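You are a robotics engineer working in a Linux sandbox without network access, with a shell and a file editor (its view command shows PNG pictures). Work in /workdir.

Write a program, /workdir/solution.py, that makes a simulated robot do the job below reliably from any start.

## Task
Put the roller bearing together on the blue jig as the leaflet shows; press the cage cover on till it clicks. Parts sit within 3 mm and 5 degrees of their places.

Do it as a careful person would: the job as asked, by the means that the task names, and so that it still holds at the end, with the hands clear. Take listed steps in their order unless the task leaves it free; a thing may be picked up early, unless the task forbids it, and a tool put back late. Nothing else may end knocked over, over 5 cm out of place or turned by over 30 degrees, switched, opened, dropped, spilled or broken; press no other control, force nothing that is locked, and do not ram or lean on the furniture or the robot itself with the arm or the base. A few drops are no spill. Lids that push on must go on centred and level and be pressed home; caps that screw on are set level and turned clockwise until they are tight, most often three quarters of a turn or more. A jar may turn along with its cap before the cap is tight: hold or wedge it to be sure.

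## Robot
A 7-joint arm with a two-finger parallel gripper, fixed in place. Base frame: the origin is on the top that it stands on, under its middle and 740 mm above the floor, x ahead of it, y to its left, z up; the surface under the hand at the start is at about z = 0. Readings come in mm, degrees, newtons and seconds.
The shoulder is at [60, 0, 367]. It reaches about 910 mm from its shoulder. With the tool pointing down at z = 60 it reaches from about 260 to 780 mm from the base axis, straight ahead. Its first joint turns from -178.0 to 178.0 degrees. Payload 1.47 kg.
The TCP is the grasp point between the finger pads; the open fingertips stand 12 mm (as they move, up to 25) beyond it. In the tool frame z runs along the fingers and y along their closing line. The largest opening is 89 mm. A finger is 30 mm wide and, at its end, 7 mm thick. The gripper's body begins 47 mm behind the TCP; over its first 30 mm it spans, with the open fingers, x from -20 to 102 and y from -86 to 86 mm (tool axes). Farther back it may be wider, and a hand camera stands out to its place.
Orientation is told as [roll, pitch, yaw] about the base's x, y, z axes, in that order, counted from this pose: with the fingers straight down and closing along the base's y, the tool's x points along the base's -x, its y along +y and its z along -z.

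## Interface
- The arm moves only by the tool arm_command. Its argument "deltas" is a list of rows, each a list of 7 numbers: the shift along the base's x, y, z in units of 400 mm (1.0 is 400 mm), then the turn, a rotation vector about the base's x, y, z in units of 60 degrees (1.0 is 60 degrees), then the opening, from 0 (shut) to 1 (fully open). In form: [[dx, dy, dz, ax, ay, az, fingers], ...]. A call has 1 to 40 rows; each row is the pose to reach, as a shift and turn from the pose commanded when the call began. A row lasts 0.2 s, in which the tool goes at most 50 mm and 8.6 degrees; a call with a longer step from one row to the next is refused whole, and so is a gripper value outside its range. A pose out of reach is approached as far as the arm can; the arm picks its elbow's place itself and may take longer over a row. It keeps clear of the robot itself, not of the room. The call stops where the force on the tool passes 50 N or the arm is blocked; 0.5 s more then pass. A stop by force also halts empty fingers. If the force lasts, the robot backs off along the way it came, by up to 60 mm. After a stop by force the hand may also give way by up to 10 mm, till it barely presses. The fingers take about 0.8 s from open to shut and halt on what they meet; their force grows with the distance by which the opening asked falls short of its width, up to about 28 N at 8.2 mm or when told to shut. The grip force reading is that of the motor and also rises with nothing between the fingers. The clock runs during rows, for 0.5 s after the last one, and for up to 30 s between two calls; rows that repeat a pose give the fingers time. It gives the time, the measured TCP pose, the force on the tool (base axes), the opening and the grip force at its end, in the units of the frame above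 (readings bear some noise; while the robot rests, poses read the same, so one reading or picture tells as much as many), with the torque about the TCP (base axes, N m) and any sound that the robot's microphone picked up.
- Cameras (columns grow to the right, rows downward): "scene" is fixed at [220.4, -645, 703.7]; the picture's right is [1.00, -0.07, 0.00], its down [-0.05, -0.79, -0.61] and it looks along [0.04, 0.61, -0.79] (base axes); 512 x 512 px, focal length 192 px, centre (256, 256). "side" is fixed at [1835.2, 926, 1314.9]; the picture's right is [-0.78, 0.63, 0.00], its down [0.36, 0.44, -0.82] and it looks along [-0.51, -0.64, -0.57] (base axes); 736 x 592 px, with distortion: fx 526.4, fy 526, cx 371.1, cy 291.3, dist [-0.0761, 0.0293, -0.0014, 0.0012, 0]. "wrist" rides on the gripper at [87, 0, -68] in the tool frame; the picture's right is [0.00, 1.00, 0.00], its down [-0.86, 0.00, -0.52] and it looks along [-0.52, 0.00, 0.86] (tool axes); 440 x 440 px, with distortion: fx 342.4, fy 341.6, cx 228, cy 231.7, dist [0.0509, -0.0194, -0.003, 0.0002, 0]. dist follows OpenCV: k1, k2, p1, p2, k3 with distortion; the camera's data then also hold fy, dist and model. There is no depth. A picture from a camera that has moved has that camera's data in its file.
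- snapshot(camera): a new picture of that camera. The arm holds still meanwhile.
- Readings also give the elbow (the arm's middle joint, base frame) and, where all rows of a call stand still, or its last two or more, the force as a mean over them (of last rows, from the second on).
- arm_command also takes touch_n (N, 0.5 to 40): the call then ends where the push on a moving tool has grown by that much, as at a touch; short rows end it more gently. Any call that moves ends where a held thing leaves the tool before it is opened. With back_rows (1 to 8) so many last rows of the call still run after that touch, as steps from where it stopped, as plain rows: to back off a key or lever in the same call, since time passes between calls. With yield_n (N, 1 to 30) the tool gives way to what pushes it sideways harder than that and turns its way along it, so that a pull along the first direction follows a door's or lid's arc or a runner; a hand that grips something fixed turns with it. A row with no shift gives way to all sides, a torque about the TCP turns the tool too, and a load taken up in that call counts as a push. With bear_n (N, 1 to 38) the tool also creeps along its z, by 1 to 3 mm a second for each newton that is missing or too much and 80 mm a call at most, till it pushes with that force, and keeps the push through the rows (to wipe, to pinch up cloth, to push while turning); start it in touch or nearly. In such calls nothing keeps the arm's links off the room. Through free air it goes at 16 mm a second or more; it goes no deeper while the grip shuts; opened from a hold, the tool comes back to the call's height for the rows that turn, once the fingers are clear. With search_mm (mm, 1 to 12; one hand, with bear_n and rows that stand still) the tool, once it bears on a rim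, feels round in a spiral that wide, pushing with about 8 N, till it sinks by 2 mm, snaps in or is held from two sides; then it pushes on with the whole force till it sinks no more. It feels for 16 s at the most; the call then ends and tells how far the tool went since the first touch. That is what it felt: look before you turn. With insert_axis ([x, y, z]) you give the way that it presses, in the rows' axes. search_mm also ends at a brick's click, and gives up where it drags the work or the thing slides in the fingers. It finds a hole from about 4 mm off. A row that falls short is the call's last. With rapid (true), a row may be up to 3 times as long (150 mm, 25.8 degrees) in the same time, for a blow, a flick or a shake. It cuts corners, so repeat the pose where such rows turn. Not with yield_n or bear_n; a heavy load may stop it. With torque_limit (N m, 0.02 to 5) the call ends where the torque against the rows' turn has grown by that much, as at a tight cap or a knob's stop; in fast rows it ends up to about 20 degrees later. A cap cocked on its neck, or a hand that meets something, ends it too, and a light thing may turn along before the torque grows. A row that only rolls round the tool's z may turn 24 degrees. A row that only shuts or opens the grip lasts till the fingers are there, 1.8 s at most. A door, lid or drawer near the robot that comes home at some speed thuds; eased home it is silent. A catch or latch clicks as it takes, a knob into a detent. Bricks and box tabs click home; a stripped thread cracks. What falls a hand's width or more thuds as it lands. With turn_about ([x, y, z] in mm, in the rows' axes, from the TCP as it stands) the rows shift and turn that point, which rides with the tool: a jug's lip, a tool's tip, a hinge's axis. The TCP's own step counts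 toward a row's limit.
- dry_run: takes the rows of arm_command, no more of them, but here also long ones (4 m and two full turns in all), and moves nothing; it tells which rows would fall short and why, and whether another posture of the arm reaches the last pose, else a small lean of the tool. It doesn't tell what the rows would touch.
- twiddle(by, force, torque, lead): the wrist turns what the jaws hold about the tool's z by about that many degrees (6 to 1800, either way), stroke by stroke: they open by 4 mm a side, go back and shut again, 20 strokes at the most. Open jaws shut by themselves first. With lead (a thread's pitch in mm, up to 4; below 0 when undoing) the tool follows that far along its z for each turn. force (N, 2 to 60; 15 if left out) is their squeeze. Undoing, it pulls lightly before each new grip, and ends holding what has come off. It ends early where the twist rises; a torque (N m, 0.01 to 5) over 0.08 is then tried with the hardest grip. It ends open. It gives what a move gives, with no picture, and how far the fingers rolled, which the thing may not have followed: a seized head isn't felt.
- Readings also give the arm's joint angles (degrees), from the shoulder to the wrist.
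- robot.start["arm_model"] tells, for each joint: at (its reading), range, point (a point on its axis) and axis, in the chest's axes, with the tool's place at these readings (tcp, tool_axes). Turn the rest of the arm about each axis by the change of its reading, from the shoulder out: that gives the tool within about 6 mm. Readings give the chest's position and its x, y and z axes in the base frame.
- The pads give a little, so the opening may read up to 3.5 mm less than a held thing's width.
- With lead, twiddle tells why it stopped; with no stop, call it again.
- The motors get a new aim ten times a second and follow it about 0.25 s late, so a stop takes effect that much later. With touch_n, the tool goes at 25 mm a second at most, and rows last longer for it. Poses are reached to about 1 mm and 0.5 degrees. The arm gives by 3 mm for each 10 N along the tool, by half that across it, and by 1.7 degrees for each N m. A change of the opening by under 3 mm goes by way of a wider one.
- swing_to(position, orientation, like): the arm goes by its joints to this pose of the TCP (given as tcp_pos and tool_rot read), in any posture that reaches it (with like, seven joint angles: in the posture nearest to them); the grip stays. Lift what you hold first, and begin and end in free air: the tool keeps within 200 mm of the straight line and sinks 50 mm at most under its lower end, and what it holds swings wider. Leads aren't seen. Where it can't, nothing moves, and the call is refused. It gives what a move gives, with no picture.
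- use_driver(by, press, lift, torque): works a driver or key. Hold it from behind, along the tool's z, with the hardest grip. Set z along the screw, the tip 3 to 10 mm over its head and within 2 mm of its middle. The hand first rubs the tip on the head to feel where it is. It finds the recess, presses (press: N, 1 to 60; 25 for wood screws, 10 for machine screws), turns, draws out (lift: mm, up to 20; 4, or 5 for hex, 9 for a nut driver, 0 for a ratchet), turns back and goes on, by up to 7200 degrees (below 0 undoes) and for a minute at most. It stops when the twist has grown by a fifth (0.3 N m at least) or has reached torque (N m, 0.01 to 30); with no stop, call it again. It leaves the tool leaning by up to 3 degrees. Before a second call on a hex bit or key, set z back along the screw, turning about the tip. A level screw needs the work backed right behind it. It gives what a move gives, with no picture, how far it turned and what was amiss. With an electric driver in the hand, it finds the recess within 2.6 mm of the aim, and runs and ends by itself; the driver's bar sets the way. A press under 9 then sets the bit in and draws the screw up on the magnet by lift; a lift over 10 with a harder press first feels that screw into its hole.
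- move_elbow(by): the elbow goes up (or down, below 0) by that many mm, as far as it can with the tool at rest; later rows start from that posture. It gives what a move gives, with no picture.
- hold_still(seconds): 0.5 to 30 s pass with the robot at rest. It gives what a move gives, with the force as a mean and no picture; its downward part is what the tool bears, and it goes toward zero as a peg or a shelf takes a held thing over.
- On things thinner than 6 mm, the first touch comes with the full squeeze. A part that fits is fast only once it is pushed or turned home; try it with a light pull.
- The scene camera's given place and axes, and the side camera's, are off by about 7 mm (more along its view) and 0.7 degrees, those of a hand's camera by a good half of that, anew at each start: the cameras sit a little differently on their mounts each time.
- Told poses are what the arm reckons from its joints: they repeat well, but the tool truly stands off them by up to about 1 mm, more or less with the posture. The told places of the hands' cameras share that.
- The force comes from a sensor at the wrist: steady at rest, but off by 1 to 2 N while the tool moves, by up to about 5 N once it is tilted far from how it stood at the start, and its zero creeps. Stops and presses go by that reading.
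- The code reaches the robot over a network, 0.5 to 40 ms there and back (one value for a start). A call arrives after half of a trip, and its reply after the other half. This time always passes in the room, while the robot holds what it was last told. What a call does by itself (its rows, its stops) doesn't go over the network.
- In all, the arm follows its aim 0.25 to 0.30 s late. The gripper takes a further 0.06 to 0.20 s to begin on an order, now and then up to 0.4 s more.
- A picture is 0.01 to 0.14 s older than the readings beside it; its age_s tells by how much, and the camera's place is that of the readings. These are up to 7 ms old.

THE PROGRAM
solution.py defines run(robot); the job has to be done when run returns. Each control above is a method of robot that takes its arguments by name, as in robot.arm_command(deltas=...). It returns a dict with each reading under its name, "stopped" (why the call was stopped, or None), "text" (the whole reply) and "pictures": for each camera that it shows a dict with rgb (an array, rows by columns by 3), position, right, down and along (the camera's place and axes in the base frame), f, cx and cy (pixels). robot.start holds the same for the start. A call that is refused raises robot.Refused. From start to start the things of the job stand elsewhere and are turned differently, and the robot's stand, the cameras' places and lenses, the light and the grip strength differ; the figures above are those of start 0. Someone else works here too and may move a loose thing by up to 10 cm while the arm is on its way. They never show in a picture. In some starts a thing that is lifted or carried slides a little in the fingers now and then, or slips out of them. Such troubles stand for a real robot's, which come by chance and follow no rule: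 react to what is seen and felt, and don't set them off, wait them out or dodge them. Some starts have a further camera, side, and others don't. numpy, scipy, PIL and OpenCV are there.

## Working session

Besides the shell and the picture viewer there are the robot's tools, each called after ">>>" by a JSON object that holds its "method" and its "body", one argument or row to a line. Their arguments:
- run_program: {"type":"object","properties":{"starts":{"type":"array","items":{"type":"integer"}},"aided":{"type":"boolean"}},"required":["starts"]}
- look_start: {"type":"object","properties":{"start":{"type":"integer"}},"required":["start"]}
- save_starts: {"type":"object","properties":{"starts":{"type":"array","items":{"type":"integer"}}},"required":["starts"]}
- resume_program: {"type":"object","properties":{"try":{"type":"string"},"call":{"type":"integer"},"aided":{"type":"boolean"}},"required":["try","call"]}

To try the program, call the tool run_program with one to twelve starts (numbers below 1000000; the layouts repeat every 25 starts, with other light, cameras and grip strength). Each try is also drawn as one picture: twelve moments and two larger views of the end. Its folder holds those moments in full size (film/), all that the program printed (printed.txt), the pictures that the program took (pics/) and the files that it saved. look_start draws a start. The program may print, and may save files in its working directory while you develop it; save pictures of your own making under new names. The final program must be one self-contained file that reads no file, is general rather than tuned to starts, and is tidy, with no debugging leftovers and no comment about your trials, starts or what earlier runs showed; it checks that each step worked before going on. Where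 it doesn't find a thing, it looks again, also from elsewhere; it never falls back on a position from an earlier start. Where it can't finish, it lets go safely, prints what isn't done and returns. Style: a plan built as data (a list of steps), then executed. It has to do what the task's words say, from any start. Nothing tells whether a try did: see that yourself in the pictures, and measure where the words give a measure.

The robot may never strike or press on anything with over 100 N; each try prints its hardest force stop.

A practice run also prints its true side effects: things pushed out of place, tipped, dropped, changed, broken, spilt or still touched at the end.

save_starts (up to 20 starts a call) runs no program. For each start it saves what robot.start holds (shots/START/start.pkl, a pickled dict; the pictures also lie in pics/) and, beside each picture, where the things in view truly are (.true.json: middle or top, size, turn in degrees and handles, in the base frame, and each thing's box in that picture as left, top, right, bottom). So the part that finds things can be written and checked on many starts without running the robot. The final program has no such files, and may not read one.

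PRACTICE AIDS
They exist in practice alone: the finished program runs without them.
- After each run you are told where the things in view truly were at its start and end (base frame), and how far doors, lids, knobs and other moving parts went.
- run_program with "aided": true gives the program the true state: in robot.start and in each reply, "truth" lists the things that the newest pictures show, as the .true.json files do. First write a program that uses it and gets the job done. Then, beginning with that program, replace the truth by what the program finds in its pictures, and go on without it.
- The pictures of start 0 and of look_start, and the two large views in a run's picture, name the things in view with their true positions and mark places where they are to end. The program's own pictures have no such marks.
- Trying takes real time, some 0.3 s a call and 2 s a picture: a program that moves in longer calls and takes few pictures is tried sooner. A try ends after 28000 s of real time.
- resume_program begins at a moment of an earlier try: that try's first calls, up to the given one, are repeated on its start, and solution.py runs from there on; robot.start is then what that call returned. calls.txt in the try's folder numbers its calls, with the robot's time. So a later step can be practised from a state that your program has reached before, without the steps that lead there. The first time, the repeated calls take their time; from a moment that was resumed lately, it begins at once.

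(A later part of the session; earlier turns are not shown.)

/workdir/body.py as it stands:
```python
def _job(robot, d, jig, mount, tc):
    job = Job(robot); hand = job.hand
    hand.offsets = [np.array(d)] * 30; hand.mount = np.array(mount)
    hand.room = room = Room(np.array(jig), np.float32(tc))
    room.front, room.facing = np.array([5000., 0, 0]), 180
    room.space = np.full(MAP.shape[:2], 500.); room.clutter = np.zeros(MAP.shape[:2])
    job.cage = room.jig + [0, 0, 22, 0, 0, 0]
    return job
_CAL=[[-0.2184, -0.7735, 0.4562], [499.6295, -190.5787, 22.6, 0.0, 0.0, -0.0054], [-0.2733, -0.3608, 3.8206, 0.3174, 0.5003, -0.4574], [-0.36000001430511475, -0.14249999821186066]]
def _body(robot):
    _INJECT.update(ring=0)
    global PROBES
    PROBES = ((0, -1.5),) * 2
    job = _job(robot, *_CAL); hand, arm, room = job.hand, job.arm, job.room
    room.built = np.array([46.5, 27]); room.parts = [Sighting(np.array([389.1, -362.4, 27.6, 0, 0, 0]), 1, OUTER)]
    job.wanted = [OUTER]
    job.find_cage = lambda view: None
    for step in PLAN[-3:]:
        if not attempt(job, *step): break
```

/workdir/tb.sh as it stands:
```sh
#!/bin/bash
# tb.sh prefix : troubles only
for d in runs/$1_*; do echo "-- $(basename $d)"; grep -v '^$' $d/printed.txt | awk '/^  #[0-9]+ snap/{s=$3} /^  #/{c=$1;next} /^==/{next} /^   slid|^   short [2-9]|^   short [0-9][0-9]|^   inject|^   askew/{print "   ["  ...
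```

```bash
cd /workdir; ./tb.sh 034 130 | grep -v 'slipped\|slid\|short'; grep -c "The bearing is" runs/034_*/printed.txt | tr '\n' ' '
```

```text
-- 034_start402
   [#137 s41]   inject roller near 62.9 at [ 34. -15.  71.] w 0.0
   [#143 s42]   inject truth [([-17.0, -14.0, 40.0], 16)]
   [#233 s57]   inject roller near 40.1 at [18. 34. 72.] w 0.0
   [#239 s58]   inject truth [([-15.0, -16.0, 41.0], 18), ([-27.0, 14.0, 48.0], 44)]
   [#298 s66] stand roller 3 in a pocket: the roller doesn't go in as it is held
   [#326 s71] stand roller 3 in a pocket: the roller isn't in its place
   [#414 s85]   inject roller near 7.4 at [-34.  16.  71.] w 0.0
   [#420 s86]   inject truth [([-30.0, 15.0, 48.0], 45), ([-14.0, -17.0, 41.0], 13)]
   [#518 s99] stand roller 5 in a pocket: the roller doesn't go in as it is held
   [#585 s110] stand roller 5 in a pocket: the roller isn't in its place
   [#684 s124] stand roller 5 in a pocket: the roller doesn't go in as it is held
   [#760 s137] stand roller 6 in a pocket: the fingers didn't close on the roller
   [#928 s171] stand roller 7 in a pocket: the fingers didn't close on the roller
   [#947 s174] stand roller 7 in a pocket: the fingers didn't close on the roller
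   [#995 s184] stand roller 7 in a pocket: the roller isn't in its place
   [#1123 s199] stand roller 7 in a pocket: the roller doesn't go in as it is held
   [#1215 s213] stand roller 7 in a pocket: the roller doesn't go in as it is held
   [#1333 s229] stand roller 7 in a pocket: the roller doesn't go in as it is held
   [#1333 s229] Not done: stand roller 7 in a pocket; stand roller 8 in a pocket; lower the inner ring between the rollers; press 
-- 034_start410
   [#121 s40]   askew pronged cage [([232.0, 353.7, 19.9, -0.0, 0.0, 31.3], 0.56)]
   [#158 s46]   inject roller near 56.9 at [ 25. -27.  70.] w 0.0
   [#188 s53]   inject truth [([26.0, -27.0, 67.0], 0)]
   [#256 s64]   inject roller near 11.1 at [-0. 37. 71.] w 0.0
   [#262 s65]   inject truth [([11.0, 16.0, 41.0], 20)]
   [#360 s83]   inject roller near 19.0 at [-29.  26.  71.] w 0.0
   [#366 s84]   inject truth [([26.0, -23.0, 36.0], 0), ([-22.0, 19.0, 36.0], 0), ([18.0, 12.0, 40.0], 26)]
   [#498 s100] stand roller 5 in a pocket: the roller doesn't go in as it is held
   [#660 s121] stand roller 5 in a pocket: the roller doesn't go in as it is held
   [#855 s149] stand roller 5 in a pocket: the roller doesn't go in as it is held
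   [#951 s163] stand roller 5 in a pocket: the roller doesn't go in as it is held
   [#951 s163] Not done: stand roller 5 in a pocket; stand roller 6 in a pocket; stand roller 7 in a pocket; stand roller 8 in a p
-- 034_start413
   [#232 s59]   inject roller near 33.1 at [ 0. 37. 71.] w 0.0
   [#238 s60]   inject truth [([10.0, -22.0, 40.0], 14), ([-104.0, -39.0, 9.0], 90)]
   [#287 s69]   inject roller near 45.5 at [-9.  4. 70.] w 0.0
   [#293 s70]   inject truth [([10.0, -22.0, 40.0], 13), ([-4.0, -7.0, 42.0], 90), ([-104.0, -39.0, 9.0], 90)]
   [#362 s81] stand roller 6 in a pocket: a finger met something on its way round the roller
   [#376 s83] stand roller 6 in a pocket: a finger met something on its way round the roller
   [#388 s85] stand roller 6 in a pocket: a finger met something on its way round the roller
   [#502 s114]   inject roller near 9.8 at [-37.   0.  72.] w 0.0
   [#508 s115]   inject truth [([9.0, -21.0, 41.0], 13), ([-4.0, -7.0, 42.0], 90), ([-122.0, -41.0, 9.0], 180)]
   [#587 s143] stand roller 7 in a pocket: no roller is to be found
   [#635 s165] stand roller 7 in a pocket: no roller is to be found
   [#683 s187] stand roller 7 in a pocket: no roller is to be found
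   [#731 s209] stand roller 7 in a pocket: no roller is to be found
   [#779 s231] stand roller 7 in a pocket: no roller is to be found
   [#827 s253] stand roller 7 in a pocket: no roller is to be found
   [#875 s275] stand roller 7 in a pocket: no roller is to be found
   [#923 s297] stand roller 7 in a pocket: no roller is to be found
   [#923 s297] Not done: stand roller 7 in a pocket; stand roller 8 in a pocket; lower the inner ring between the rollers; press t
-- 034_start421
   [#103 s35] set the cage round it: the hand can't get at the pronged cage
   [#109 s36] set the cage round it: the hand can't get at the pronged cage
   [#115 s37] set the cage round it: the hand can't get at the pronged cage
   [#269 s75]   inject roller near 28.8 at [ 1. 36. 72.] w 0.0
   [#275 s76]   inject truth [([-17.0, 52.0, 31.0], 0)]
   [#436 s103]   inject roller near 49.9 at [ 14. -12.  71.] w 0.0
   [#442 s104]   inject truth [([-1.0, 35.0, 36.0], 0), ([-5.0, 14.0, 42.0], 0)]
   [#516 s132] stand roller 8 in a pocket: no roller is to be found
   [#574 s157] stand roller 8 in a pocket: no roller is to be found
   [#632 s182] stand roller 8 in a pocket: no roller is to be found
   [#690 s207] stand roller 8 in a pocket: no roller is to be found
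   [#748 s232] stand roller 8 in a pocket: no roller is to be found
   [#806 s257] stand roller 8 in a pocket: no roller is to be found
   [#864 s282] stand roller 8 in a pocket: no roller is to be found
   [#864 s282] Not done: stand roller 8 in a pocket; lower the inner ring between the rollers; press the cage cover on; make sure 
runs/034_start402/printed.txt:0 runs/034_start410/printed.txt:0 runs/034_start413/printed.txt:0 runs/034_start421/printed.txt:0 
```

```bash
cd /workdir; ls; wc -l src/*; cat mk.sh; cat tb.sh; cat sh.sh
```

```text
__pycache__
body.py
cal0.py
cal1.py
chk1.py
dim0.py
e1.py
e2.py
e3.py
e4.py
e5.py
e6.py
e7.py
e8.py
e9.py
ed.py
exp2lib.py
explib.py
lg.sh
mk.sh
mont.py
o0.txt
o1.txt
off.py
pics
pr.sh
pv.py
runs
sh.sh
shots
solution.py
src
src_v1
src_v2
src_v3
src_v4
start0
summ.py
surv.pkl
sv.py
t1.py
t10.py
t11.py
t12.py
t13.py
t14.py
t15.py
t16.py
t17.py
t18.py
t19.py
t2.py
t20.py
t21.py
t22.py
t23.py
t24.py
t25.py
t26.py
t27.py
t28.py
t29.py
t3.py
t30.py
t31.py
t32.py
t33.py
t34.py
t35.py
t36.py
t37.py
t4.py
t5.py
t6.py
t7.py
t8.py
t9.py
tb.sh
tri.py
v
vis0.py
   55 src/a_head.py
   73 src/b_parts.py
  206 src/c_arm.py
   71 src/d_view.py
   76 src/dev.py
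  103 src/e_find.py
  124 src/f_fit.py
  201 src/g_room.py
  291 src/h_hand.py
  334 src/i_job.py
 1534 total
#!/bin/bash
# mk.sh [final|body]
cd /workdir
if [ "$1" = final ]; then cat src/[a-z]_*.py > solution.py
elif [ "$1" = body ]; then cat src/[a-z]_*.py body.py src/dev.py > solution.py
else cat src/[a-z]_*.py src/dev.py > solution.py; fi
python -m py_compile solution.py && wc -l solution.py
#!/bin/bash
# tb.sh prefix : troubles only
for d in runs/$1_*; do echo "-- $(basename $d)"; grep -v '^$' $d/printed.txt | awk '/^  #[0-9]+ snap/{s=$3} /^  #/{c=$1;next} /^==/{next} /^   slid|^   short [2-9]|^   short [0-9][0-9]|^   inject|^   askew/{print "   [" c " s" s "]" $0;next} /^   /{next} /^cpu|^The bearing/{next} {print "   [" c " s" s "] " $0}' | cut -c1-${2:-150}; done
#!/bin/bash
# sh.sh run from to : log between call numbers
grep -v '^$' runs/$1/printed.txt | awk -v a=$2 -v b=$3 '/^  #/{n=substr($1,2)+0} n>=a && n<=b' | grep -v 'dry every' | sed -e "s/{'mean force.*//" -e 's/stopped in row/STOP/' -e 's/: the force on the tool changed.*/ touch/' -e 's/arm_c //' | cut -c1-${4:-170}
```

```bash
cd /workdir; cat src/a_head.py src/b_parts.py src/c_arm.py src/d_view.py
```

```text
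"""Assembles the roller bearing on the blue jig, in the leaflet's order.

Lengths are in mm, angles in degrees and forces in newtons, in the base frame.
"""
from dataclasses import dataclass, replace
from functools import cached_property
from itertools import product

import cv2
import numpy as np
from scipy.ndimage import gaussian_filter1d, map_coordinates
from scipy.optimize import least_squares
from scipy.spatial.transform import Rotation


class Trouble(Exception):
    """Something went wrong that another attempt may put right."""


# --------------------------------------------------------------------------- geometry

UP = np.array([0.0, 0.0, 1.0])
SHOULDER = np.array([60.0, 0.0, 367.0])


def turn(x=0.0, y=0.0, z=0.0):
    return Rotation.from_rotvec([x, y, z], degrees=True).as_matrix()


def turn_between(axes, other):
    return Rotation.from_matrix(other @ axes.T).as_rotvec(degrees=True)


def heading(yaw):
    return np.array([np.cos(np.radians(yaw)), np.sin(np.radians(yaw)), 0.0])


def bearing(vector):
    return float(np.degrees(np.arctan2(vector[1], vector[0])))


def wrap(angle, period=360.0):
    return (angle + period / 2) % period - period / 2


def at(point, z):
    return np.array([point[0], point[1], z], float)


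def apart(a, b):
    return float(np.hypot(a[0] - b[0], a[1] - b[1]))


def azimuth(point):
    return bearing(point - SHOULDER)


# --------------------------------------------------------------------------- the parts

PLATE, DISC = 12.0, 22.0    # the jig's plate and disc above the table
TRAY = 4.0                  # the floor of the rollers' tray
POST = 11.0                 # its post above the disc
PITCH = 37.5                # radius of the pockets' circle
CARRY = 58.0                # a carried part's underside above the table


def circles(*edges, count=48):
    """Outline of round edges (radius, height): rows of point and outward normal."""
    out = np.array([heading(a) for a in np.arange(count) * 360 / count])
    return np.vstack([np.c_[out * abs(radius) + UP * z, out * np.sign(radius)] for radius, z in edges])


def repeated(rows, count):
    one = np.array(rows, float).reshape(-1, 3)
    return np.vstack([(one @ turn(z=360 / count * k).T).reshape(-1, 6) for k in range(count)])


def prong_tops():
    """Outline of the cage's eight prongs, with a pocket at yaw 0."""
    rim = [np.r_[heading(a) * radius, heading(a) * side]
           for radius, side in ((43.5, 1), (33.6, -1)) for a in np.linspace(15.5, 29.5, 4)]
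    pocket = [np.r_[heading(0) * PITCH + heading(a) * 9.2, -heading(a)] for a in (72, 90, 106, -72, -90, -106)]
    return repeated(rim + pocket, 8)


def barrel_top():
    """Outline of the bright part of a roller that lies along x; the rest of it mirrors the table."""
    return repeated([(8.2, y, -4, 1, 0, 0) for y in np.linspace(-5.4, 5.4, 8)]
                    + [(x, 6.4, -4, 0, 1, 0) for x in np.linspace(-7, 7, 10)], 2)


@dataclass(frozen=True, eq=False)
class Kind:
    name: str
    outline: np.ndarray     # edges of the top face
    radius: float
    height: float
    rests: tuple            # heights of what it may lie on
    seat: float             # its top above the disc, once fitted
    mouth: float            # how far above its seat it meets the parts that guide it
    held: float             # the opening that the hand reads when holding it
    opening: float          # the opening with which the hand goes down on it
    release: float          # the opening with which the hand lets go of it
    depth: float            # how far below its top the fingertips take it
    bevel: float = 0.0      # width of the bevel on its edges
    least: float = 0.7      # the poorest match of its outline that counts as a sighting
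    proof: float = 0.7      # the poorest match that shows it in its place on the jig
    wall: float = 0.0       # radius at which its wall is taken, if not across
    drop: float = 0.0       # how far above its seat the fingers must let it slide on by itself
    spare: float = 2.2      # how much higher it may stop and still settle when let go
    period: float = 0.0     # turn after which it looks the same, if not round


STEEL_RING = circles((32.1, -0.3), (-20.7, -0.4))
FLAT = Kind("flat steel ring", STEEL_RING, radius=32.5, height=5, rests=(18, 0), seat=5, mouth=11,
            held=64.8, opening=76, release=72, depth=4.2, bevel=1.2)
CAGE = Kind("pronged cage", prong_tops(), radius=43.5, height=22, rests=(0,), seat=22, mouth=5,
            held=85.8, opening=88.8, release=88.8, depth=14, least=0.42, proof=0.55, period=45)
ROLLER = Kind("roller", circles((8.25, -0.5), count=40), radius=8.75, height=17, rests=(0, TRAY), seat=22, mouth=17,
              held=17.4, opening=30, release=24, depth=7.5, bevel=1.0, least=0.66, spare=8.5)
LYING = replace(ROLLER, outline=barrel_top(), height=17.5, depth=13, bevel=0.0, least=0.6, period=180)
INNER = Kind("ribbed inner ring", STEEL_RING, radius=32.5, height=22, rests=(0,), seat=27, mouth=17,
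             held=64.4, opening=76, release=72, depth=4.2, bevel=1.2, proof=0.52)
COVER = Kind("cage cover", circles((43.2, -0.8), (-33.8, -0.8)), radius=43.5, height=5, rests=(18, 0), seat=27,
             mouth=5, held=86.8, opening=88.8, release=88.8, depth=4.0, bevel=1.2)
OUTER = Kind("large outer ring", circles((54.5, -0.5), (-47.5, -0.5)), radius=55, height=27, rests=(0,), seat=27,
             mouth=27, held=10.4, opening=26, release=20, depth=23.5, bevel=2.0, wall=50.5, drop=24.3)
ROLLERS = (ROLLER, LYING)


# --------------------------------------------------------------------------- the arm

WIDEST = 88.8
CAMERA_ON_TOOL = np.array([86.5, 0.0, -67.6])
CAMERA_AXES = turn(y=-31.15) @ turn(z=90)
FINGER = ((0, 11.5, 7.5), (12, 16, 10), (35, 17, 15), (58, 17, 30))     # back from the tip, half width, thickness
BODY = np.array([point for x, y, z in (((-20, 102), 86, (-47, -77)), ((-42, 108), 60, (-90, -130)),
                                       ((-50, 50), 50, (-170, -290)))
                 for point in product(np.linspace(*x, 7), np.linspace(-y, y, 9), np.linspace(*z, 2))])
DOWNWARD = np.diag([1.0, -1.0, -1.0])
REACH = 636.0           # from the shoulder to the wrist, with the elbow still a little bent


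def tip_length(opening):
    """How far the fingertips stand beyond the TCP."""
    return float(np.interp(opening, [0, 10, 18, 30, 50, 65, 75, 86, WIDEST],
                           [24, 24.7, 25, 24.7, 22.8, 19.9, 17.1, 13.2, 12.1]))


def finger_points(opening, side):
    return np.array([(x * half, side * (opening / 2 + y), tip_length(opening) - back)
                     for back, half, thick in FINGER for x in np.linspace(-1, 1, 5) for y in (0, thick)])


@dataclass
class Pose:
    """The TCP, the heading of the camera's side, and the fingers' lean toward that side and across it."""
    pos: np.ndarray
    yaw: float
    lean: float = 0.0
    roll: float = 0.0

    @classmethod
    def of(cls, pos, axes):
        yaw, pitch, roll = Rotation.from_matrix(axes @ DOWNWARD).as_euler("ZYX", degrees=True)
        return cls(pos, yaw, -pitch, roll)

    @cached_property
    def axes(self):
        return Rotation.from_euler("ZYX", [self.yaw, -self.lean, self.roll], degrees=True).as_matrix() @ DOWNWARD

    @property
    def spin(self):
        return wrap(self.yaw - azimuth(self.pos))

    @property
    def wrist(self):
        flange = self.pos - 247 * self.axes[:, 2]
        aside = np.cross(self.axes[:, 2], np.cross(SHOULDER - flange, self.axes[:, 2]))
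        return flange + 76 * aside / np.linalg.norm(aside)

    @property
    def in_reach(self):
        return np.linalg.norm(self.wrist - SHOULDER) < REACH and abs(self.spin) < 166

    def moved(self, shift):
        return replace(self, pos=self.pos + shift)

    def tilted(self, tilt, about):
        return Pose.of(about + turn(*tilt) @ (self.pos - about), turn(*tilt) @ self.axes)

    def back(self, distance):
        return self.moved(-distance * self.axes[:, 2])

    def at_least(self, z):
        return self.moved(UP * max(0, z - self.pos[2]))

    def differs(self, other):
        return np.linalg.norm(self.pos - other.pos) > 0.5 or np.abs(self.axes - other.axes).max() > 0.01

    def carry(self, points):
        return self.pos + points @ self.axes.T

    def fingers(self, opening):
        return self.carry(np.vstack([finger_points(opening, side) for side in (1, -1)]))

    def forearm(self):
        half = np.linalg.norm(self.wrist - SHOULDER) / 2
        elbow = (self.wrist + SHOULDER) / 2 + UP * np.sqrt(max(0, 322 ** 2 - half ** 2))
        return np.linspace(self.wrist, elbow, 8)


def outward(angle, radius, z, lean=0.0):
    return Pose(at(SHOULDER, z) + heading(angle) * radius, angle, lean)


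def between(a, b, step=45.0):
    """Poses on the straight way from a to b, a row apart, within the last joint's range."""
    swing = wrap(azimuth(b.pos) - azimuth(a.pos)) + b.spin - a.spin
    shift, turns = b.pos - a.pos, np.array([swing, b.lean - a.lean, b.roll - a.roll])
    angle = np.linalg.norm(turns) + abs(turns[2]) / 2
    count = int(max(1, np.ceil(np.linalg.norm(shift) / step), np.ceil(angle / 7.5)))
    return [Pose(a.pos + shift * k, *([a.yaw, a.lean, a.roll] + turns * k)) for k in np.arange(1, count + 1) / count]


class Arm:
    """Moves to poses in the base frame. Rows count from the pose last commanded, which is kept as the aim."""

    def __init__(self, robot):
        self.robot = robot
        self.reading = robot.start
        self.aim, self.aim_axes = self.tcp, self.axes
        self.opening = min(WIDEST, robot.start["grip_width"])
        self.held, self.clicks = 0.0, 0

    @property
    def tcp(self):
        return np.array(self.reading["tcp_pos"], float)

    @property
    def axes(self):
        told = Rotation.from_euler("xyz", self.reading["tool_rot"], degrees=True)
        return told.as_matrix() @ np.diag([-1.0, 1.0, -1.0])

    @property
    def pose(self):
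        return Pose.of(self.aim, self.aim_axes)

    @property
    def width(self):
        return self.reading["grip_width"]

    @property
    def is_wound(self):
        """Whether the elbow has strayed sideways or the wrist has flipped over."""
        joints = self.reading["joint angles"]
        return abs(joints[2]) > 30 or abs(joints[4]) > 90

    def rows(self, poses):
        """Rows for a chain of poses; a turn that grows past half a circle keeps its sense."""
        rows, turned = [], np.zeros(3)
        for pose in poses:
            short = turn_between(self.aim_axes, pose.axes)
            long = short * (1 - 360 / max(np.linalg.norm(short), 1e-6))
            turned = min(short, long, key=lambda way: np.linalg.norm(way - turned))
            rows.append(np.r_[(pose.pos - self.aim) / 400, turned / 60, self.opening / WIDEST].tolist())
        return rows

    def send(self, rows, **options):
        """Runs rows; tells whether they ran to their end."""
        self.reading = self.robot.arm_command(deltas=rows, **options)
        self.clicks += any(sound in str(self.reading.get("heard")) for sound in ("snap", "click"))
        if self.width < self.held - 3:
            self.held = 0.0
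            self.trust_reading()
            raise Trouble("the part slipped out of the fingers")
        return not self.reading["stopped"] and not any("out of reach" in key for key in self.reading)

    def trust_reading(self, share=1.0):
        """Draws the aim toward the reading, so that errors in keeping it don't add up."""
        self.aim = self.aim + share * (self.tcp - self.aim)
        self.aim_axes = turn(*share * turn_between(self.aim_axes, self.axes)) @ self.aim_axes

    def can_follow(self, poses):
        rows = self.rows(poses[::-len(poses) // 20][::-1])
        try:
            return "fall short" not in self.robot.dry_run(deltas=rows)["text"]
        except self.robot.Refused:
            return False

    def follow(self, poses):
        poses = poses + poses[-1:]
        for first in range(0, len(poses), 20):
            part = poses[first:first + 20]
            if not self.send(self.rows(part)):
                self.trust_reading()
                raise Trouble(f"the arm stopped on its way: {self.reading['stopped'] or 'out of reach'}")
            self.aim, self.aim_axes = part[-1].pos, part[-1].axes

    def move(self, pose, step=45.0):
        self.follow(between(self.pose, pose, step))

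    def approach(self, pose):
        """Comes exactly to a pose close by. The joints ignore tiny steps, so each try has a short run-up."""
        for _ in range(3):
            self.follow(between(self.pose, pose.back(6), 12) + [pose.back(3), pose])
            miss = np.abs(self.tcp - pose.pos).max()
            self.trust_reading(0.4 if miss < 1 else 0.9)
            if miss < 0.45:
                break

    def press_to(self, pose, force=4.0):
        """Goes slowly to a pose close by, or till a touch; tells how far short of it the hand is."""
        length = np.linalg.norm(pose.pos - self.aim)
        way = (pose.pos - self.aim) / length
        poses = between(self.pose, pose, length / max(1, length // 2.3) + 1e-6)
        done = self.send(self.rows(poses + poses[-1:]), touch_n=force)
        short = float((pose.pos - self.tcp) @ way)
        self.aim, self.aim_axes = pose.pos - way * (0 if done else short), pose.axes
        return short

    def grip(self, opening):
        self.opening, self.held = float(np.clip(opening, 0, WIDEST)), 0.0
        self.send([[0, 0, 0, 0, 0, 0, self.opening / WIDEST]])
        self.held = self.width if opening == 0 else 0.0

    def swing(self, pose):
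        """Goes by the joints into the posture with the elbow up; for moves high in free air."""
        told = Rotation.from_matrix(pose.axes @ np.diag([-1.0, 1.0, -1.0])).as_euler("xyz", degrees=True)
        self.reading = self.robot.swing_to(position=pose.pos.tolist(), orientation=told.tolist(),
                                           like=[azimuth(pose.pos), 0, 0, 120, 0, 60, -pose.spin])
        self.aim, self.aim_axes = pose.pos, pose.axes
        if np.linalg.norm(self.tcp - self.aim) > 2:
            self.trust_reading()

# --------------------------------------------------------------------------- pictures

class View:
    """A wrist picture with its camera's pose, as brightness and two colour ratios (logarithms)."""

    def __init__(self, picture, offset, opening, mount):
        self.lens = picture
        told = np.array([picture["right"], picture["down"], picture["along"]], float).T
        self.told_axes = Rotation.from_matrix(told).as_matrix()
        self.told_pos = np.array(picture["position"], float) - offset
        self.tool_axes = self.told_axes @ CAMERA_AXES.T
        self.tcp = self.told_pos - self.tool_axes @ CAMERA_ON_TOOL
        red, green, blue = np.log(picture["rgb"].astype(np.float32) + 12).transpose(2, 0, 1)
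        self.image = np.dstack([(red + green + blue) / 6, red - green, blue - green])
        self.mount(mount)
        self.open = self.beside_fingers(opening)

    def mount(self, error):
        """Corrects the told pose by the mount's error: a shift and a turn in the camera's axes."""
        self.pos = self.told_pos + self.told_axes @ error[:3]
        self.axes = self.told_axes @ turn(*error[3:])

    def project(self, points):
        local = (points - self.pos) @ self.axes
        x, y = np.moveaxis(np.clip(local[..., :2] / np.maximum(local[..., 2:], 1), -2, 2), -1, 0)
        k1, k2, p1, p2, k3 = self.lens["dist"]
        r2 = np.minimum(x * x + y * y, 1.5)
        gain = 1 + r2 * (k1 + r2 * (k2 + r2 * k3))
        return np.stack([self.lens["f"] * (x * gain + 2 * p1 * x * y + p2 * (r2 + 2 * x * x)) + self.lens["cx"],
                         self.lens["fy"] * (y * gain + 2 * p2 * x * y + p1 * (r2 + 2 * y * y)) + self.lens["cy"]], -1)

    def beside_fingers(self, opening):
        """Mask of the pixels that the fingers leave free."""
        mask = np.zeros(self.image.shape[:2], np.uint8)
        mask[3:-3, 3:-3] = 1
        for side in (1, -1):
            corners = finger_points(opening - 1.4, side) + UP
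            pixels = self.project(self.tcp + corners @ self.tool_axes.T)
            cv2.fillConvexPoly(mask, cv2.convexHull(pixels.round().astype(np.int32)), 0)
        return mask

    def sees(self, pixels):
        return map_coordinates(self.open, [pixels[..., 1], pixels[..., 0]], order=0) > 0

    def on_plane(self, points):
        """The picture at a grid of points, and which of them it shows."""
        pixels = self.project(points).astype(np.float32)
        return (cv2.remap(self.image, pixels, None, cv2.INTER_LINEAR, borderMode=cv2.BORDER_REPLICATE),
                cv2.remap(self.open, pixels, None, cv2.INTER_NEAREST).astype(np.float32))

    def meets(self, point, z):
        """Where the line of sight through a point has the height z."""
        return self.pos + (point - self.pos) * (z - self.pos[2]) / (point[2] - self.pos[2])

    def aim(self, z):
        """The point at height z in the middle of the picture."""
        return self.meets(self.pos + self.axes[:, 2], z)


def grid(centre, half, step):
    span = np.arange(-round(half / step), round(half / step) + 1) * step
    x, y = np.meshgrid(centre[0] + span, centre[1] + span)
    return np.dstack([x, y, np.full_like(x, centre[2])])


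def placed(outline, pose):
    """Points and normals of an outline at a pose: x, y, z, tilt about x and y, yaw."""
    axes = turn(pose[3], pose[4]) @ turn(z=pose[5])
    return outline[:, :3] @ axes.T + pose[:3], outline[:, 3:] @ axes.T
```

```bash
cd /workdir; cat src/e_find.py src/f_fit.py src/g_room.py
```

```text
# --------------------------------------------------------------------------- finding things

# Colour ratios of the materials, counted from the table's, which takes out the light's cast.
TABLE, STEEL, BRASS, WOOD, BLUE = (0, 0), (0.31, 0.16), (0.55, -0.45), (0.52, -0.12), (-0.09, 0.6)


def likeness(colours, material, spread=0.11):
    return np.exp(-np.sum((colours - np.float32(material)) ** 2, -1) / (2 * spread ** 2))


class Plane:
    """A picture as it would look face on if all that it shows lay in one plane."""

    def __init__(self, view, centre, half, tilt=(0, 0)):
        self.step = max(0.4, np.linalg.norm(view.pos - centre) / view.lens["f"])
        self.points = centre + grid([0, 0, 0], half, self.step) @ turn(*tilt).T
        self.image, self.shown = view.on_plane(self.points)
        smooth = cv2.GaussianBlur(self.image, (0, 0), 0.7)
        dx, dy = (cv2.Sobel(smooth, cv2.CV_32F, *order, scale=1 / 8) for order in ((1, 0), (0, 1)))
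        xx, yy, xy = (cv2.GaussianBlur((a * b).sum(2), (0, 0), 0.7) for a, b in ((dx, dx), (dy, dy), (dx, dy)))
        strength = (xx + yy + 4e-4) / np.maximum(self.shown, 1e-6)
        self.edge = (xx - yy) / strength, 2 * xy / strength

    def gather(self, layer, points, weights=1.0):
        """At each place, the mean of a layer over the points laid round that place."""
        reach = int(np.abs(points[:, :2]).max() / self.step) + 2
        kernel = np.zeros((2 * reach + 1,) * 2, np.float32)
        cell, rest = np.divmod(points[:, :2] / self.step + reach, 1)
        for corner in product((0, 1), repeat=2):
            share = np.prod(np.where(corner, rest, 1 - rest), 1)
            np.add.at(kernel, tuple((cell + corner).astype(int).T[::-1]), weights * share / len(points))
        return cv2.filter2D(layer, -1, kernel, borderType=cv2.BORDER_CONSTANT)

    def mean(self, layer, points):
        return self.gather(layer * self.shown, points) / np.maximum(self.gather(self.shown, points), 0.3)

    def match(self, outline, yaw=0.0):
        """At each place, how well the picture's edges run along an outline (1 is best)."""
        points, normals = placed(outline, [0, 0, 0, 0, 0, yaw])
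        double = 2 * np.arctan2(normals[:, 1], normals[:, 0])
        along = self.gather(self.edge[0], points, np.cos(double)) + self.gather(self.edge[1], points, np.sin(double))
        return along / np.maximum(self.gather(self.shown, points), 0.8)

    def best_match(self, kind):
        """At each place, the best match of a kind of part, and the yaw that gives it."""
        yaws = np.arange(0, kind.period, min(10, kind.period / 9)) if kind.period else np.zeros(1)
        scores = np.array([self.match(kind.outline, yaw) for yaw in yaws])
        return scores.max(0), yaws[scores.argmax(0)]

    def peaks(self, score, least):
        tops = (score == cv2.dilate(score, np.ones((9, 9)))) & (score > least)
        return sorted(zip(*np.nonzero(tops)), key=lambda cell: -score[cell])[:40]


@dataclass(eq=False)
class Sighting:
    pose: np.ndarray        # of the top face: x, y, z, tilt about x and y, yaw
    score: float
    kind: Kind = None

    @property
    def top(self):
        return self.pose[:3]

    @property
    def tilt(self):
        return float(np.hypot(*self.pose[3:5]))


def spot_jig(view):
    """The jig's dark disc with the white post, or None."""
    plane = Plane(view, view.aim(DISC), 300)
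    score = plane.match(circles((58, 0), count=120))
    light = plane.image[..., 0]
    post = plane.mean(light, circles((4, 0), (9, 0))) - plane.mean(light, circles((35, 0), (50, 0)))
    cells = plane.peaks(score * (post > 0.1), 0.5)
    return Sighting(np.r_[plane.points[cells[0]], 0, 0, 0], score[cells[0]]) if cells else None


def spot(kind, view, centre, half, table_colour, level_known):
    """Where a picture shows this kind of part with its top at the height of centre, best first."""
    plane = Plane(view, centre, half + kind.radius + 14)
    colours = plane.image[..., 1:] - table_colour
    score, yaw = plane.best_match(kind)
    if kind in ROLLERS:
        score *= plane.mean(likeness(colours, STEEL), circles((2, 0), (5, 0))) > 0.4
        score *= plane.mean(likeness(colours, STEEL), circles((13, 0))) < 0.5
    elif kind in (FLAT, INNER, COVER) and not level_known:
        beside = circles((16, 0), (26, 0)) if kind is COVER else circles((38, 0), (43, 0))
        on_wood = plane.mean(likeness(colours, WOOD), beside) > 0.3
        score *= on_wood == (centre[2] - kind.height > 9)
    return [Sighting(np.r_[plane.points[cell], 0, 0, yaw[cell]], score[cell], kind)
            for cell in plane.peaks(score, kind.least) if apart(plane.points[cell], centre) < half * 1.42]


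def jig_yaw(view, disc, table_colour):
    """The heading of the edges of the jig's square blue plate."""
    angles = np.arange(0.0, 360.0)
    ring = np.array([disc - UP * 10 + heading(angle) * 74 for angle in angles])
    image, shown = view.on_plane(ring[None])
    blue = (shown * likeness(image[..., 1:] - table_colour, BLUE, 0.25))[0]
    return wrap(np.degrees(np.angle(blue @ np.exp(4j * np.radians(angles)))) / 4 + 45, 90)


# --------------------------------------------------------------------------- measuring things

def trace(view, points, normals, reach):
    """Pixels of the strongest edge within reach of each outline point, their normals, and which are clear."""
    pixels = view.project(points)
    along = view.project(points + 0.01 * np.cross(normals, UP)) - pixels
    across = np.c_[-along[:, 1], along[:, 0]] / (np.linalg.norm(along, axis=1, keepdims=True) + 1e-12)
    across *= np.sign(np.sum(across * (view.project(points + 0.01 * normals) - pixels), 1, keepdims=True))
    steps = np.arange(-reach - 2, reach + 2.1, 0.25)
    line = pixels[:, None] + steps[:, None] * across[:, None]
    profile = cv2.remap(view.image, line.astype(np.float32), None, cv2.INTER_LINEAR)
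    slope = 4 * np.linalg.norm(gaussian_filter1d(profile, 2.5, axis=1, order=1, mode="nearest"), axis=2)
    crest = (slope >= np.roll(slope, 1, 1)) & (slope > np.roll(slope, -1, 1)) & (np.abs(steps) <= reach)
    best = np.argmax(crest * slope * np.exp(-0.5 * (steps / reach) ** 2), 1).clip(1, len(steps) - 2)
    before, peak, after = (slope[np.arange(len(best)), best + k] for k in (-1, 0, 1))
    shift = steps[best] + np.clip((before - after) / np.minimum(before - 2 * peak + after, -1e-9) / 8, -0.25, 0.25)
    shown = view.sees(line[:, 0]) & view.sees(line[:, -1])
    return pixels + shift[:, None] * across, across, shown, crest.any(1) & (peak > 0.02)


def fit_edges(views, model, start, spread, reaches, bevel=0.0):
    """Adjusts a model's figures till its outline lies on the edges; also tells the share that does.

    Where a bevel shows as two edges, either may be the stronger, so such points count for less.
    """
    start, spread = np.r_[start, 0.0], np.r_[spread, 0.15]
    free = spread > 0

    def figures(change):
        full = start.copy()
        full[free] += change * spread[free]
        return full

    def misses(change):
        *now, blur = figures(change)
        return np.concatenate([np.sum((edge - view.project(model(np.array(now), view)[0])) * across, 1) - blur
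                               for view, (edge, across, _, _) in zip(views, traced)])

    change = np.zeros(free.sum())
    for reach in reaches:
        traced, doubt = [], []
        for view in views:
            points, normals = model(figures(change)[:-1], view)
            traced.append(trace(view, points, normals, reach))
            width = view.project(points + bevel * (normals - UP)) - view.project(points)
            doubt.append(np.abs(np.sum(width * traced[-1][1], 1)))
        shown, clear = (np.concatenate([one[k] for one in traced]) for k in (2, 3))
        doubt = np.concatenate(doubt)
        weight = shown * clear / (1 + doubt ** 2)
        change = least_squares(lambda c: np.r_[misses(c) * weight, c * 0.4], change,
                               loss="soft_l1", f_scale=0.4, max_nfev=12).x
    hits = shown & clear & (np.abs(misses(change)) < 1 + doubt / 2)
    return figures(change)[:-1], float(hits.sum() / max(shown.sum(), 0.3 * len(shown)))


def refine(kind, views, pose, spread, reaches=(5, 3, 3)):
    """A part's exact pose, from a guess and how far off each of its figures may be."""
    spread = np.multiply(spread, [1, 1, 1, 1, 1, kind.period > 0])
    found = fit_edges(views, lambda now, view: placed(kind.outline, now), pose, spread, reaches, kind.bevel)
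    return Sighting(*found, kind)


def refine_freely(kind, views, pose, reaches=(8, 4, 3)):
    """A ring's pose, with its height and tilt; a tilt too slight to be told from none counts as none."""
    found = refine(kind, views, pose, [3, 3, 5, 6, 6, 3], reaches)
    if found.tilt < 2.5:
        found = refine(kind, views, found.pose * [1, 1, 1, 0, 0, 1], [3, 3, 3, 0, 0, 3], (4, 3))
    return found


def support(ring, views):
    """How well the pictures' edges run along a ring's outline; unlike the share of hits, grain adds nothing to it."""
    planes = (Plane(view, ring.top, ring.kind.radius + 8, ring.pose[3:5]) for view in views)
    matches = (plane.match(ring.kind.outline, ring.pose[5]) for plane in planes)
    return float(np.mean([cv2.dilate(match, None)[len(match) // 2, len(match) // 2] for match in matches]))


def spot_askew(kind, view, centre):
    """Where a picture hints at a ring near a point of the table, at any height, best first."""
    hints = []
    for level in range(4, 60, 10):
        plane = Plane(view, centre + UP * (level + kind.height), 90 + kind.radius)
        score, yaw = plane.best_match(kind)
        hints += [Sighting(np.r_[plane.points[cell], 0, 0, yaw[cell]], score[cell], kind)
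                  for cell in plane.peaks(score, 0.2)[:4]]
    return sorted(hints, key=lambda hint: -hint.score)


def shows_roller(view, top):
    """Whether a roller's round, even end face is at this place."""
    found = refine(ROLLER, [view], np.r_[top, 0, 0, 0], [1, 1, 0, 0, 0, 0], (3, 2))
    face, _ = view.on_plane(placed(circles((2, 0), (4, 0), (6, 0)), found.pose)[0][None])
    return found.score > 0.55 and face[0].std(0).sum() < 0.12


def shows_floor(view, top, table_colour):
    """Whether nothing hides the brass floor of the pocket whose mouth is at this place."""
    floor, _ = view.on_plane(top + circles((2, -ROLLER.height), (4, -ROLLER.height))[None, :, :3])
    colours = floor[0, :, 1:] - table_colour
    return np.mean(likeness(colours, BRASS, 1) > likeness(colours, STEEL, 1)) > 0.6


JIG_EDGES = np.vstack([circles((19.6, 8.9), (57.8, -1.15)),
                       repeated([[69.25, y, -11.5, 1, 0, 0] for y in np.linspace(-60, 60, 12)], 4)])
JIG_SIDES = np.repeat([8.9, 7.85, 8.0], 48)


def jig_outline(disc, view):
    """The silhouettes of post, disc and plate, for the pose of the disc's top."""
    points, normals = placed(JIG_EDGES, disc)
    facing = np.sum(normals * (view.pos - points), 1) > 0
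    return points - np.outer(facing * JIG_SIDES, UP), normals


def calibrate(views, disc, mount, reaches):
    """The pose of the jig's disc, whose height is known, and the error of the camera's mount."""
    def model(now, view):
        view.mount(now[6:])
        return jig_outline(now[:6], view)

    found, share = fit_edges(views, model, np.r_[disc, mount], [5, 5, 0, 0, 0, 3, 6, 6, 8, 0.7, 0.7, 0.7], reaches)
    return Sighting(found[:6], share), found[6:]


# --------------------------------------------------------------------------- the room

MAP_STEP = 5.0
MAP = grid([330.0, 0.0, 0.0], 900, MAP_STEP)
BOLT = np.array([57.0, 57.0, -4.0])     # the top of one of the jig's four, from its disc
BASE_PLATE = np.array([[-137.0, -128.0, 70.0], [137.0, 213.0, 100.0]])
TILTS = ((0, 0), (14, 0), (0, 14), (-14, 0), (0, -14))
LEAFLET_WIDTH, LEAFLET_DEPTH, LEAFLET_HEIGHT, LEAFLET_SLOPE = 420.0, 193.0, 265.0, np.tan(np.radians(30))


def map_cell(points):
    cell = np.rint((points[..., :2] - MAP[0, 0, :2]) / MAP_STEP).astype(int).clip(0, len(MAP) - 1)
    return cell[..., 1], cell[..., 0]


def plate_gap(points):
    """How far points are from the plate that the robot stands on."""
    return np.linalg.norm(points - np.clip(points, *BASE_PLATE), axis=-1)


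def ring_gap(points, top, radius, wall=12.0):
    """How far points are from a ring that stands on the table, at the least."""
    out = np.linalg.norm(points[..., :2] - top[:2], axis=-1)
    return np.maximum(np.abs(out - radius + wall / 2) - wall / 2, points[..., 2] - top[2])


class Room:
    """What is known of the table: the jig, the leaflet, the bare places and the loose parts."""

    def __init__(self, jig, table_colour):
        self.jig, self.table_colour = jig, table_colour
        self.built = np.array([20.0, POST])     # radius and height of what stands on the disc
        self.parts, self.missed = [], []
        self.front = self.facing = self.space = self.clutter = None

    @property
    def table(self):
        return self.jig[2] - DISC

    def on_jig(self, points):
        """Points in the frame of the jig's disc."""
        return (points - self.jig[:3]) @ turn(z=self.jig[5])

    def floor(self, point):
        """The height of the jig's disc, its plate or the table under a point."""
        on_plate = np.abs(self.on_jig(point)[:2]).max() < 70
        return self.table + (DISC if apart(point, self.jig) < 58 else PLATE * on_plate)

    def level_under(self, roller, view):
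        """The height of what a roller rests on; the blue all round it tells the tray from the table."""
        floor = self.floor(roller.top)
        image, shown = view.on_plane(at(roller.top, floor + TRAY / 2) + circles((12, 0), (14, 0))[None, :, :3])
        blue = np.sum(shown * (image[..., 2] - self.table_colour[1] > BLUE[1] / 2)) / max(shown.sum(), 1)
        return floor + TRAY * (floor == self.table and blue > 0.52)

    def map(self, views):
        bare, seen = np.zeros((2, *MAP.shape[:2]), np.float32)
        for view in views:
            image, shown = view.on_plane(MAP)
            shown *= np.linalg.norm(MAP - view.pos, axis=2) < 700
            bare = np.maximum(bare, shown * likeness(image[..., 1:] - self.table_colour, TABLE))
            seen = np.maximum(seen, shown)
        self.space = cv2.distanceTransform(np.uint8(bare > 0.5), cv2.DIST_L2, 5) * MAP_STEP
        self.clutter = cv2.GaussianBlur(np.float32(bare <= 0.5), (0, 0), 1.6)
        self.find_leaflet(seen * (plate_gap(MAP + UP * 85) > 30) * np.where(bare > 0.5, -1, 1))

    def find_leaflet(self, covered):
        """The middle of its lower edge and the way it faces: covered behind, bare in front and beside."""
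        half = LEAFLET_WIDTH / 2
        patches = [(0.3, (-120, -5), (-half + 5, half - 5)), (0.2, (-20, -3), (-half + 5, half - 5)),
                   (-0.3, (3, 20), (-half, half)),
                   (-0.1, (-40, 0), (half + 4, half + 25)), (-0.1, (-40, 0), (-half - 25, -half - 4))]
        around = grid([0, 0, 0], 280, MAP_STEP)
        best = 0.0
        for yaw in np.arange(0, 360, 1.5):
            ahead, along = np.moveaxis(around @ turn(z=yaw), -1, 0)[:2]
            masks = [(w, (a[0] <= ahead) & (ahead <= a[1]) & (b[0] <= along) & (along <= b[1])) for w, a, b in patches]
            kernel = sum(w * mask / mask.sum() for w, mask in masks)
            score = cv2.filter2D(np.float32(covered), -1, kernel, borderType=cv2.BORDER_CONSTANT)
            score *= (self.jig[:3] - MAP) @ heading(yaw) > 100
            if score.max() > best:
                best, self.front, self.facing = score.max(), MAP.reshape(-1, 3)[score.argmax()], yaw
        if best < 0.6:
            raise Trouble("the leaflet's stand isn't to be seen")

    def leaflet_gap(self, points):
        """How far points are from the leaflet's stand, at the least."""
        ahead, along, z = np.moveaxis((points - self.front) @ turn(z=self.facing), -1, 0)
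        return np.max([(ahead + z * LEAFLET_SLOPE) / np.hypot(1, LEAFLET_SLOPE), -ahead - LEAFLET_DEPTH,
                       np.abs(along) - LEAFLET_WIDTH / 2, z - LEAFLET_HEIGHT], 0)

    def jig_gap(self, points):
        local = self.on_jig(points)
        local[..., :2] = np.abs(local[..., :2])
        return np.min([np.maximum(local[..., :2].max(-1) - 70, local[..., 2] + 10), ring_gap(local, BOLT, 7),
                       *(ring_gap(local, UP * z, radius, 2 * radius) for radius, z in ((58, 0), self.built))], 0)

    def tall_gap(self, pose, opening):
        """The room that hand and arm have from the leaflet and the robot's plate, and the body from low things."""
        body = pose.carry(BODY)
        hand = np.vstack([pose.fingers(opening), body])
        return min(self.leaflet_gap(hand).min(), plate_gap(hand).min(), body[:, 2].min() - 18,
                   self.leaflet_gap(pose.forearm()).min() - 52)

    def low_gap(self, points, but=None):
        """The room that points have from the jig and the loose parts."""
        return min([self.jig_gap(points).min()] + [ring_gap(points, part.top, part.kind.radius).min()
                                                   for part in self.parts if part is not but])

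    def shows(self, view, point, radius=0.0):
        """Whether all round a point is in the picture, with neither leaflet nor plate in the way."""
        ray = np.linspace(view.pos, point, 80)
        return (view.sees(view.project(point + circles((radius, 0), count=8)[:, :3])).all()
                and self.leaflet_gap(ray).min() > 4 and plate_gap(ray).min() > 1)

    def spot(self, kind, view, centre, half, level_known=False):
        """The sightings of a kind of part, but for the jig's bolts, which look like rollers."""
        def is_bolt(part):
            point = view.meets(part.top, self.jig[2] + BOLT[2])
            return kind in ROLLERS and apart(np.abs(self.on_jig(point)), BOLT) < 11

        return [part for part in spot(kind, view, centre, half, self.table_colour, level_known) if not is_bolt(part)]

    def take_stock(self, views, kinds):
        """Brings the list of loose parts up to date for all that the pictures show."""
        self.parts = [part for part in self.parts
                      if not any(self.shows(view, part.top, part.kind.radius) for view in views)]
        for kind in kinds:
            seen = [part for view in views for centre, half in self.search_areas(kind, view)
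                    for part in self.spot(kind, view, centre + UP * kind.height, half) if self.shows(view, part.top)]
            for part in sorted(seen, key=lambda part: -part.score):
                if self.is_new(part):
                    self.parts.append(part)

    def search_areas(self, kind, view):
        """The levels on which a picture may show a part, as squares; a roller may have fallen on the jig."""
        if kind not in ROLLERS:
            return [(view.aim(self.table + rest), 280) for rest in kind.rests]
        ledges = [(at(self.jig, self.table + level), 80) for level in (PLATE, DISC) if self.shows(view, self.jig[:3])]
        return [(view.aim(self.table + np.mean(kind.rests)), 280)] + ledges

    def is_new(self, part):
        """Whether a sighting is neither a listed part nor a fitted one."""
        kind, foot = part.kind, part.top - UP * part.kind.height
        if kind in ROLLERS:
            return (abs(foot[2] - self.floor(foot)) < 5 and apart(foot, self.jig) > CAGE.radius + 6
                    and all(ring_gap(at(foot, 0), other.top, other.kind.radius) > 6 for other in self.parts))
        return (self.jig_gap(at(foot, 0)) > 0.4 * kind.radius - 2
                and all(other.kind is not kind and apart(foot, other.top) > kind.radius + other.kind.radius - 8
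                        for other in self.parts))

    def leaning_poses(self, kind):
        """Rough poses of a ring that leans on what stands on the jig."""
        rise = (DISC + self.built[1]) / 2
        for yaw, out in product(range(0, 360, 15), np.array([0.95, 1.3, 1.65]) * kind.radius):
            foot = self.jig[:3] + heading(yaw) * (out + 0.8 * kind.radius)
            top = at(self.jig[:3] + heading(yaw) * out, self.floor(foot) + rise + 0.85 * kind.height)
            yield np.r_[top, heading(yaw + 90)[:2] * np.degrees(np.arcsin(rise / kind.radius)), 0]

    def find_askew(self, kind, views, place):
        """Lists a ring that lies near a place, be it tilted or on top of something."""
        def fitted(poses, count):
            rings = []
            for pose in poses:
                showing = [view for view in views if self.shows(view, pose[:3], kind.radius)]
                if len(showing) > 1:
                    ring = refine_freely(kind, showing, pose, (9, 5, 3))
                    rings.append(replace(ring, score=support(ring, showing)))
            return sorted(filter(is_possible, rings), key=lambda ring: -ring.score)[:count]

        def is_possible(ring):
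            foot, _ = placed(circles((kind.radius - 3, -kind.height), count=16), ring.pose)
            return (all(point[2] > self.floor(point) - 7 for point in foot)
                    and all(apart(ring.top, other.top) > 12 for other in others))

        def rocked(rings):
            return [ring.pose + [0, 0, 0, *tilt, 0] for ring in rings for tilt in TILTS]

        others = [part for part in self.parts if part.kind is not kind]
        hints = [hint.pose for view in views for hint in spot_askew(kind, view, at(place, self.table))[:8]]
        if kind in (COVER, OUTER) and apart(place, self.jig) < 150:
            hints += self.leaning_poses(kind)
        best = fitted(rocked(fitted(hints, 8)), 1)
        print("   askew", kind.name, [(ring.pose.round(1).tolist(), round(ring.score, 2)) for ring in best])
        rivals = [part.score for part in self.parts if part.kind is kind]
        if best and best[0].score > max([kind.least - 0.08, *rivals]):
            self.parts = others + best

    def doubts(self, part):
        """How often the hand has failed to get a part at this place."""
        return sum(apart(place, part.top) < 15 for place in self.missed)

    def free_places(self, radius, near):
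        """Bare places on the table with room for a part and the fingers, nearest first."""
        places = MAP[::4, ::4][self.space[::4, ::4] > radius + 22]
        out = np.linalg.norm((places - SHOULDER)[:, :2], axis=1)
        places = places[(out > 320) & (out < 620) & (self.leaflet_gap(places) > radius + 60)]
        places = sorted(places, key=lambda place: apart(place, near) + apart(place, self.jig))
        return [place for place in places if self.low_gap(place[None]) > radius + 30]
```

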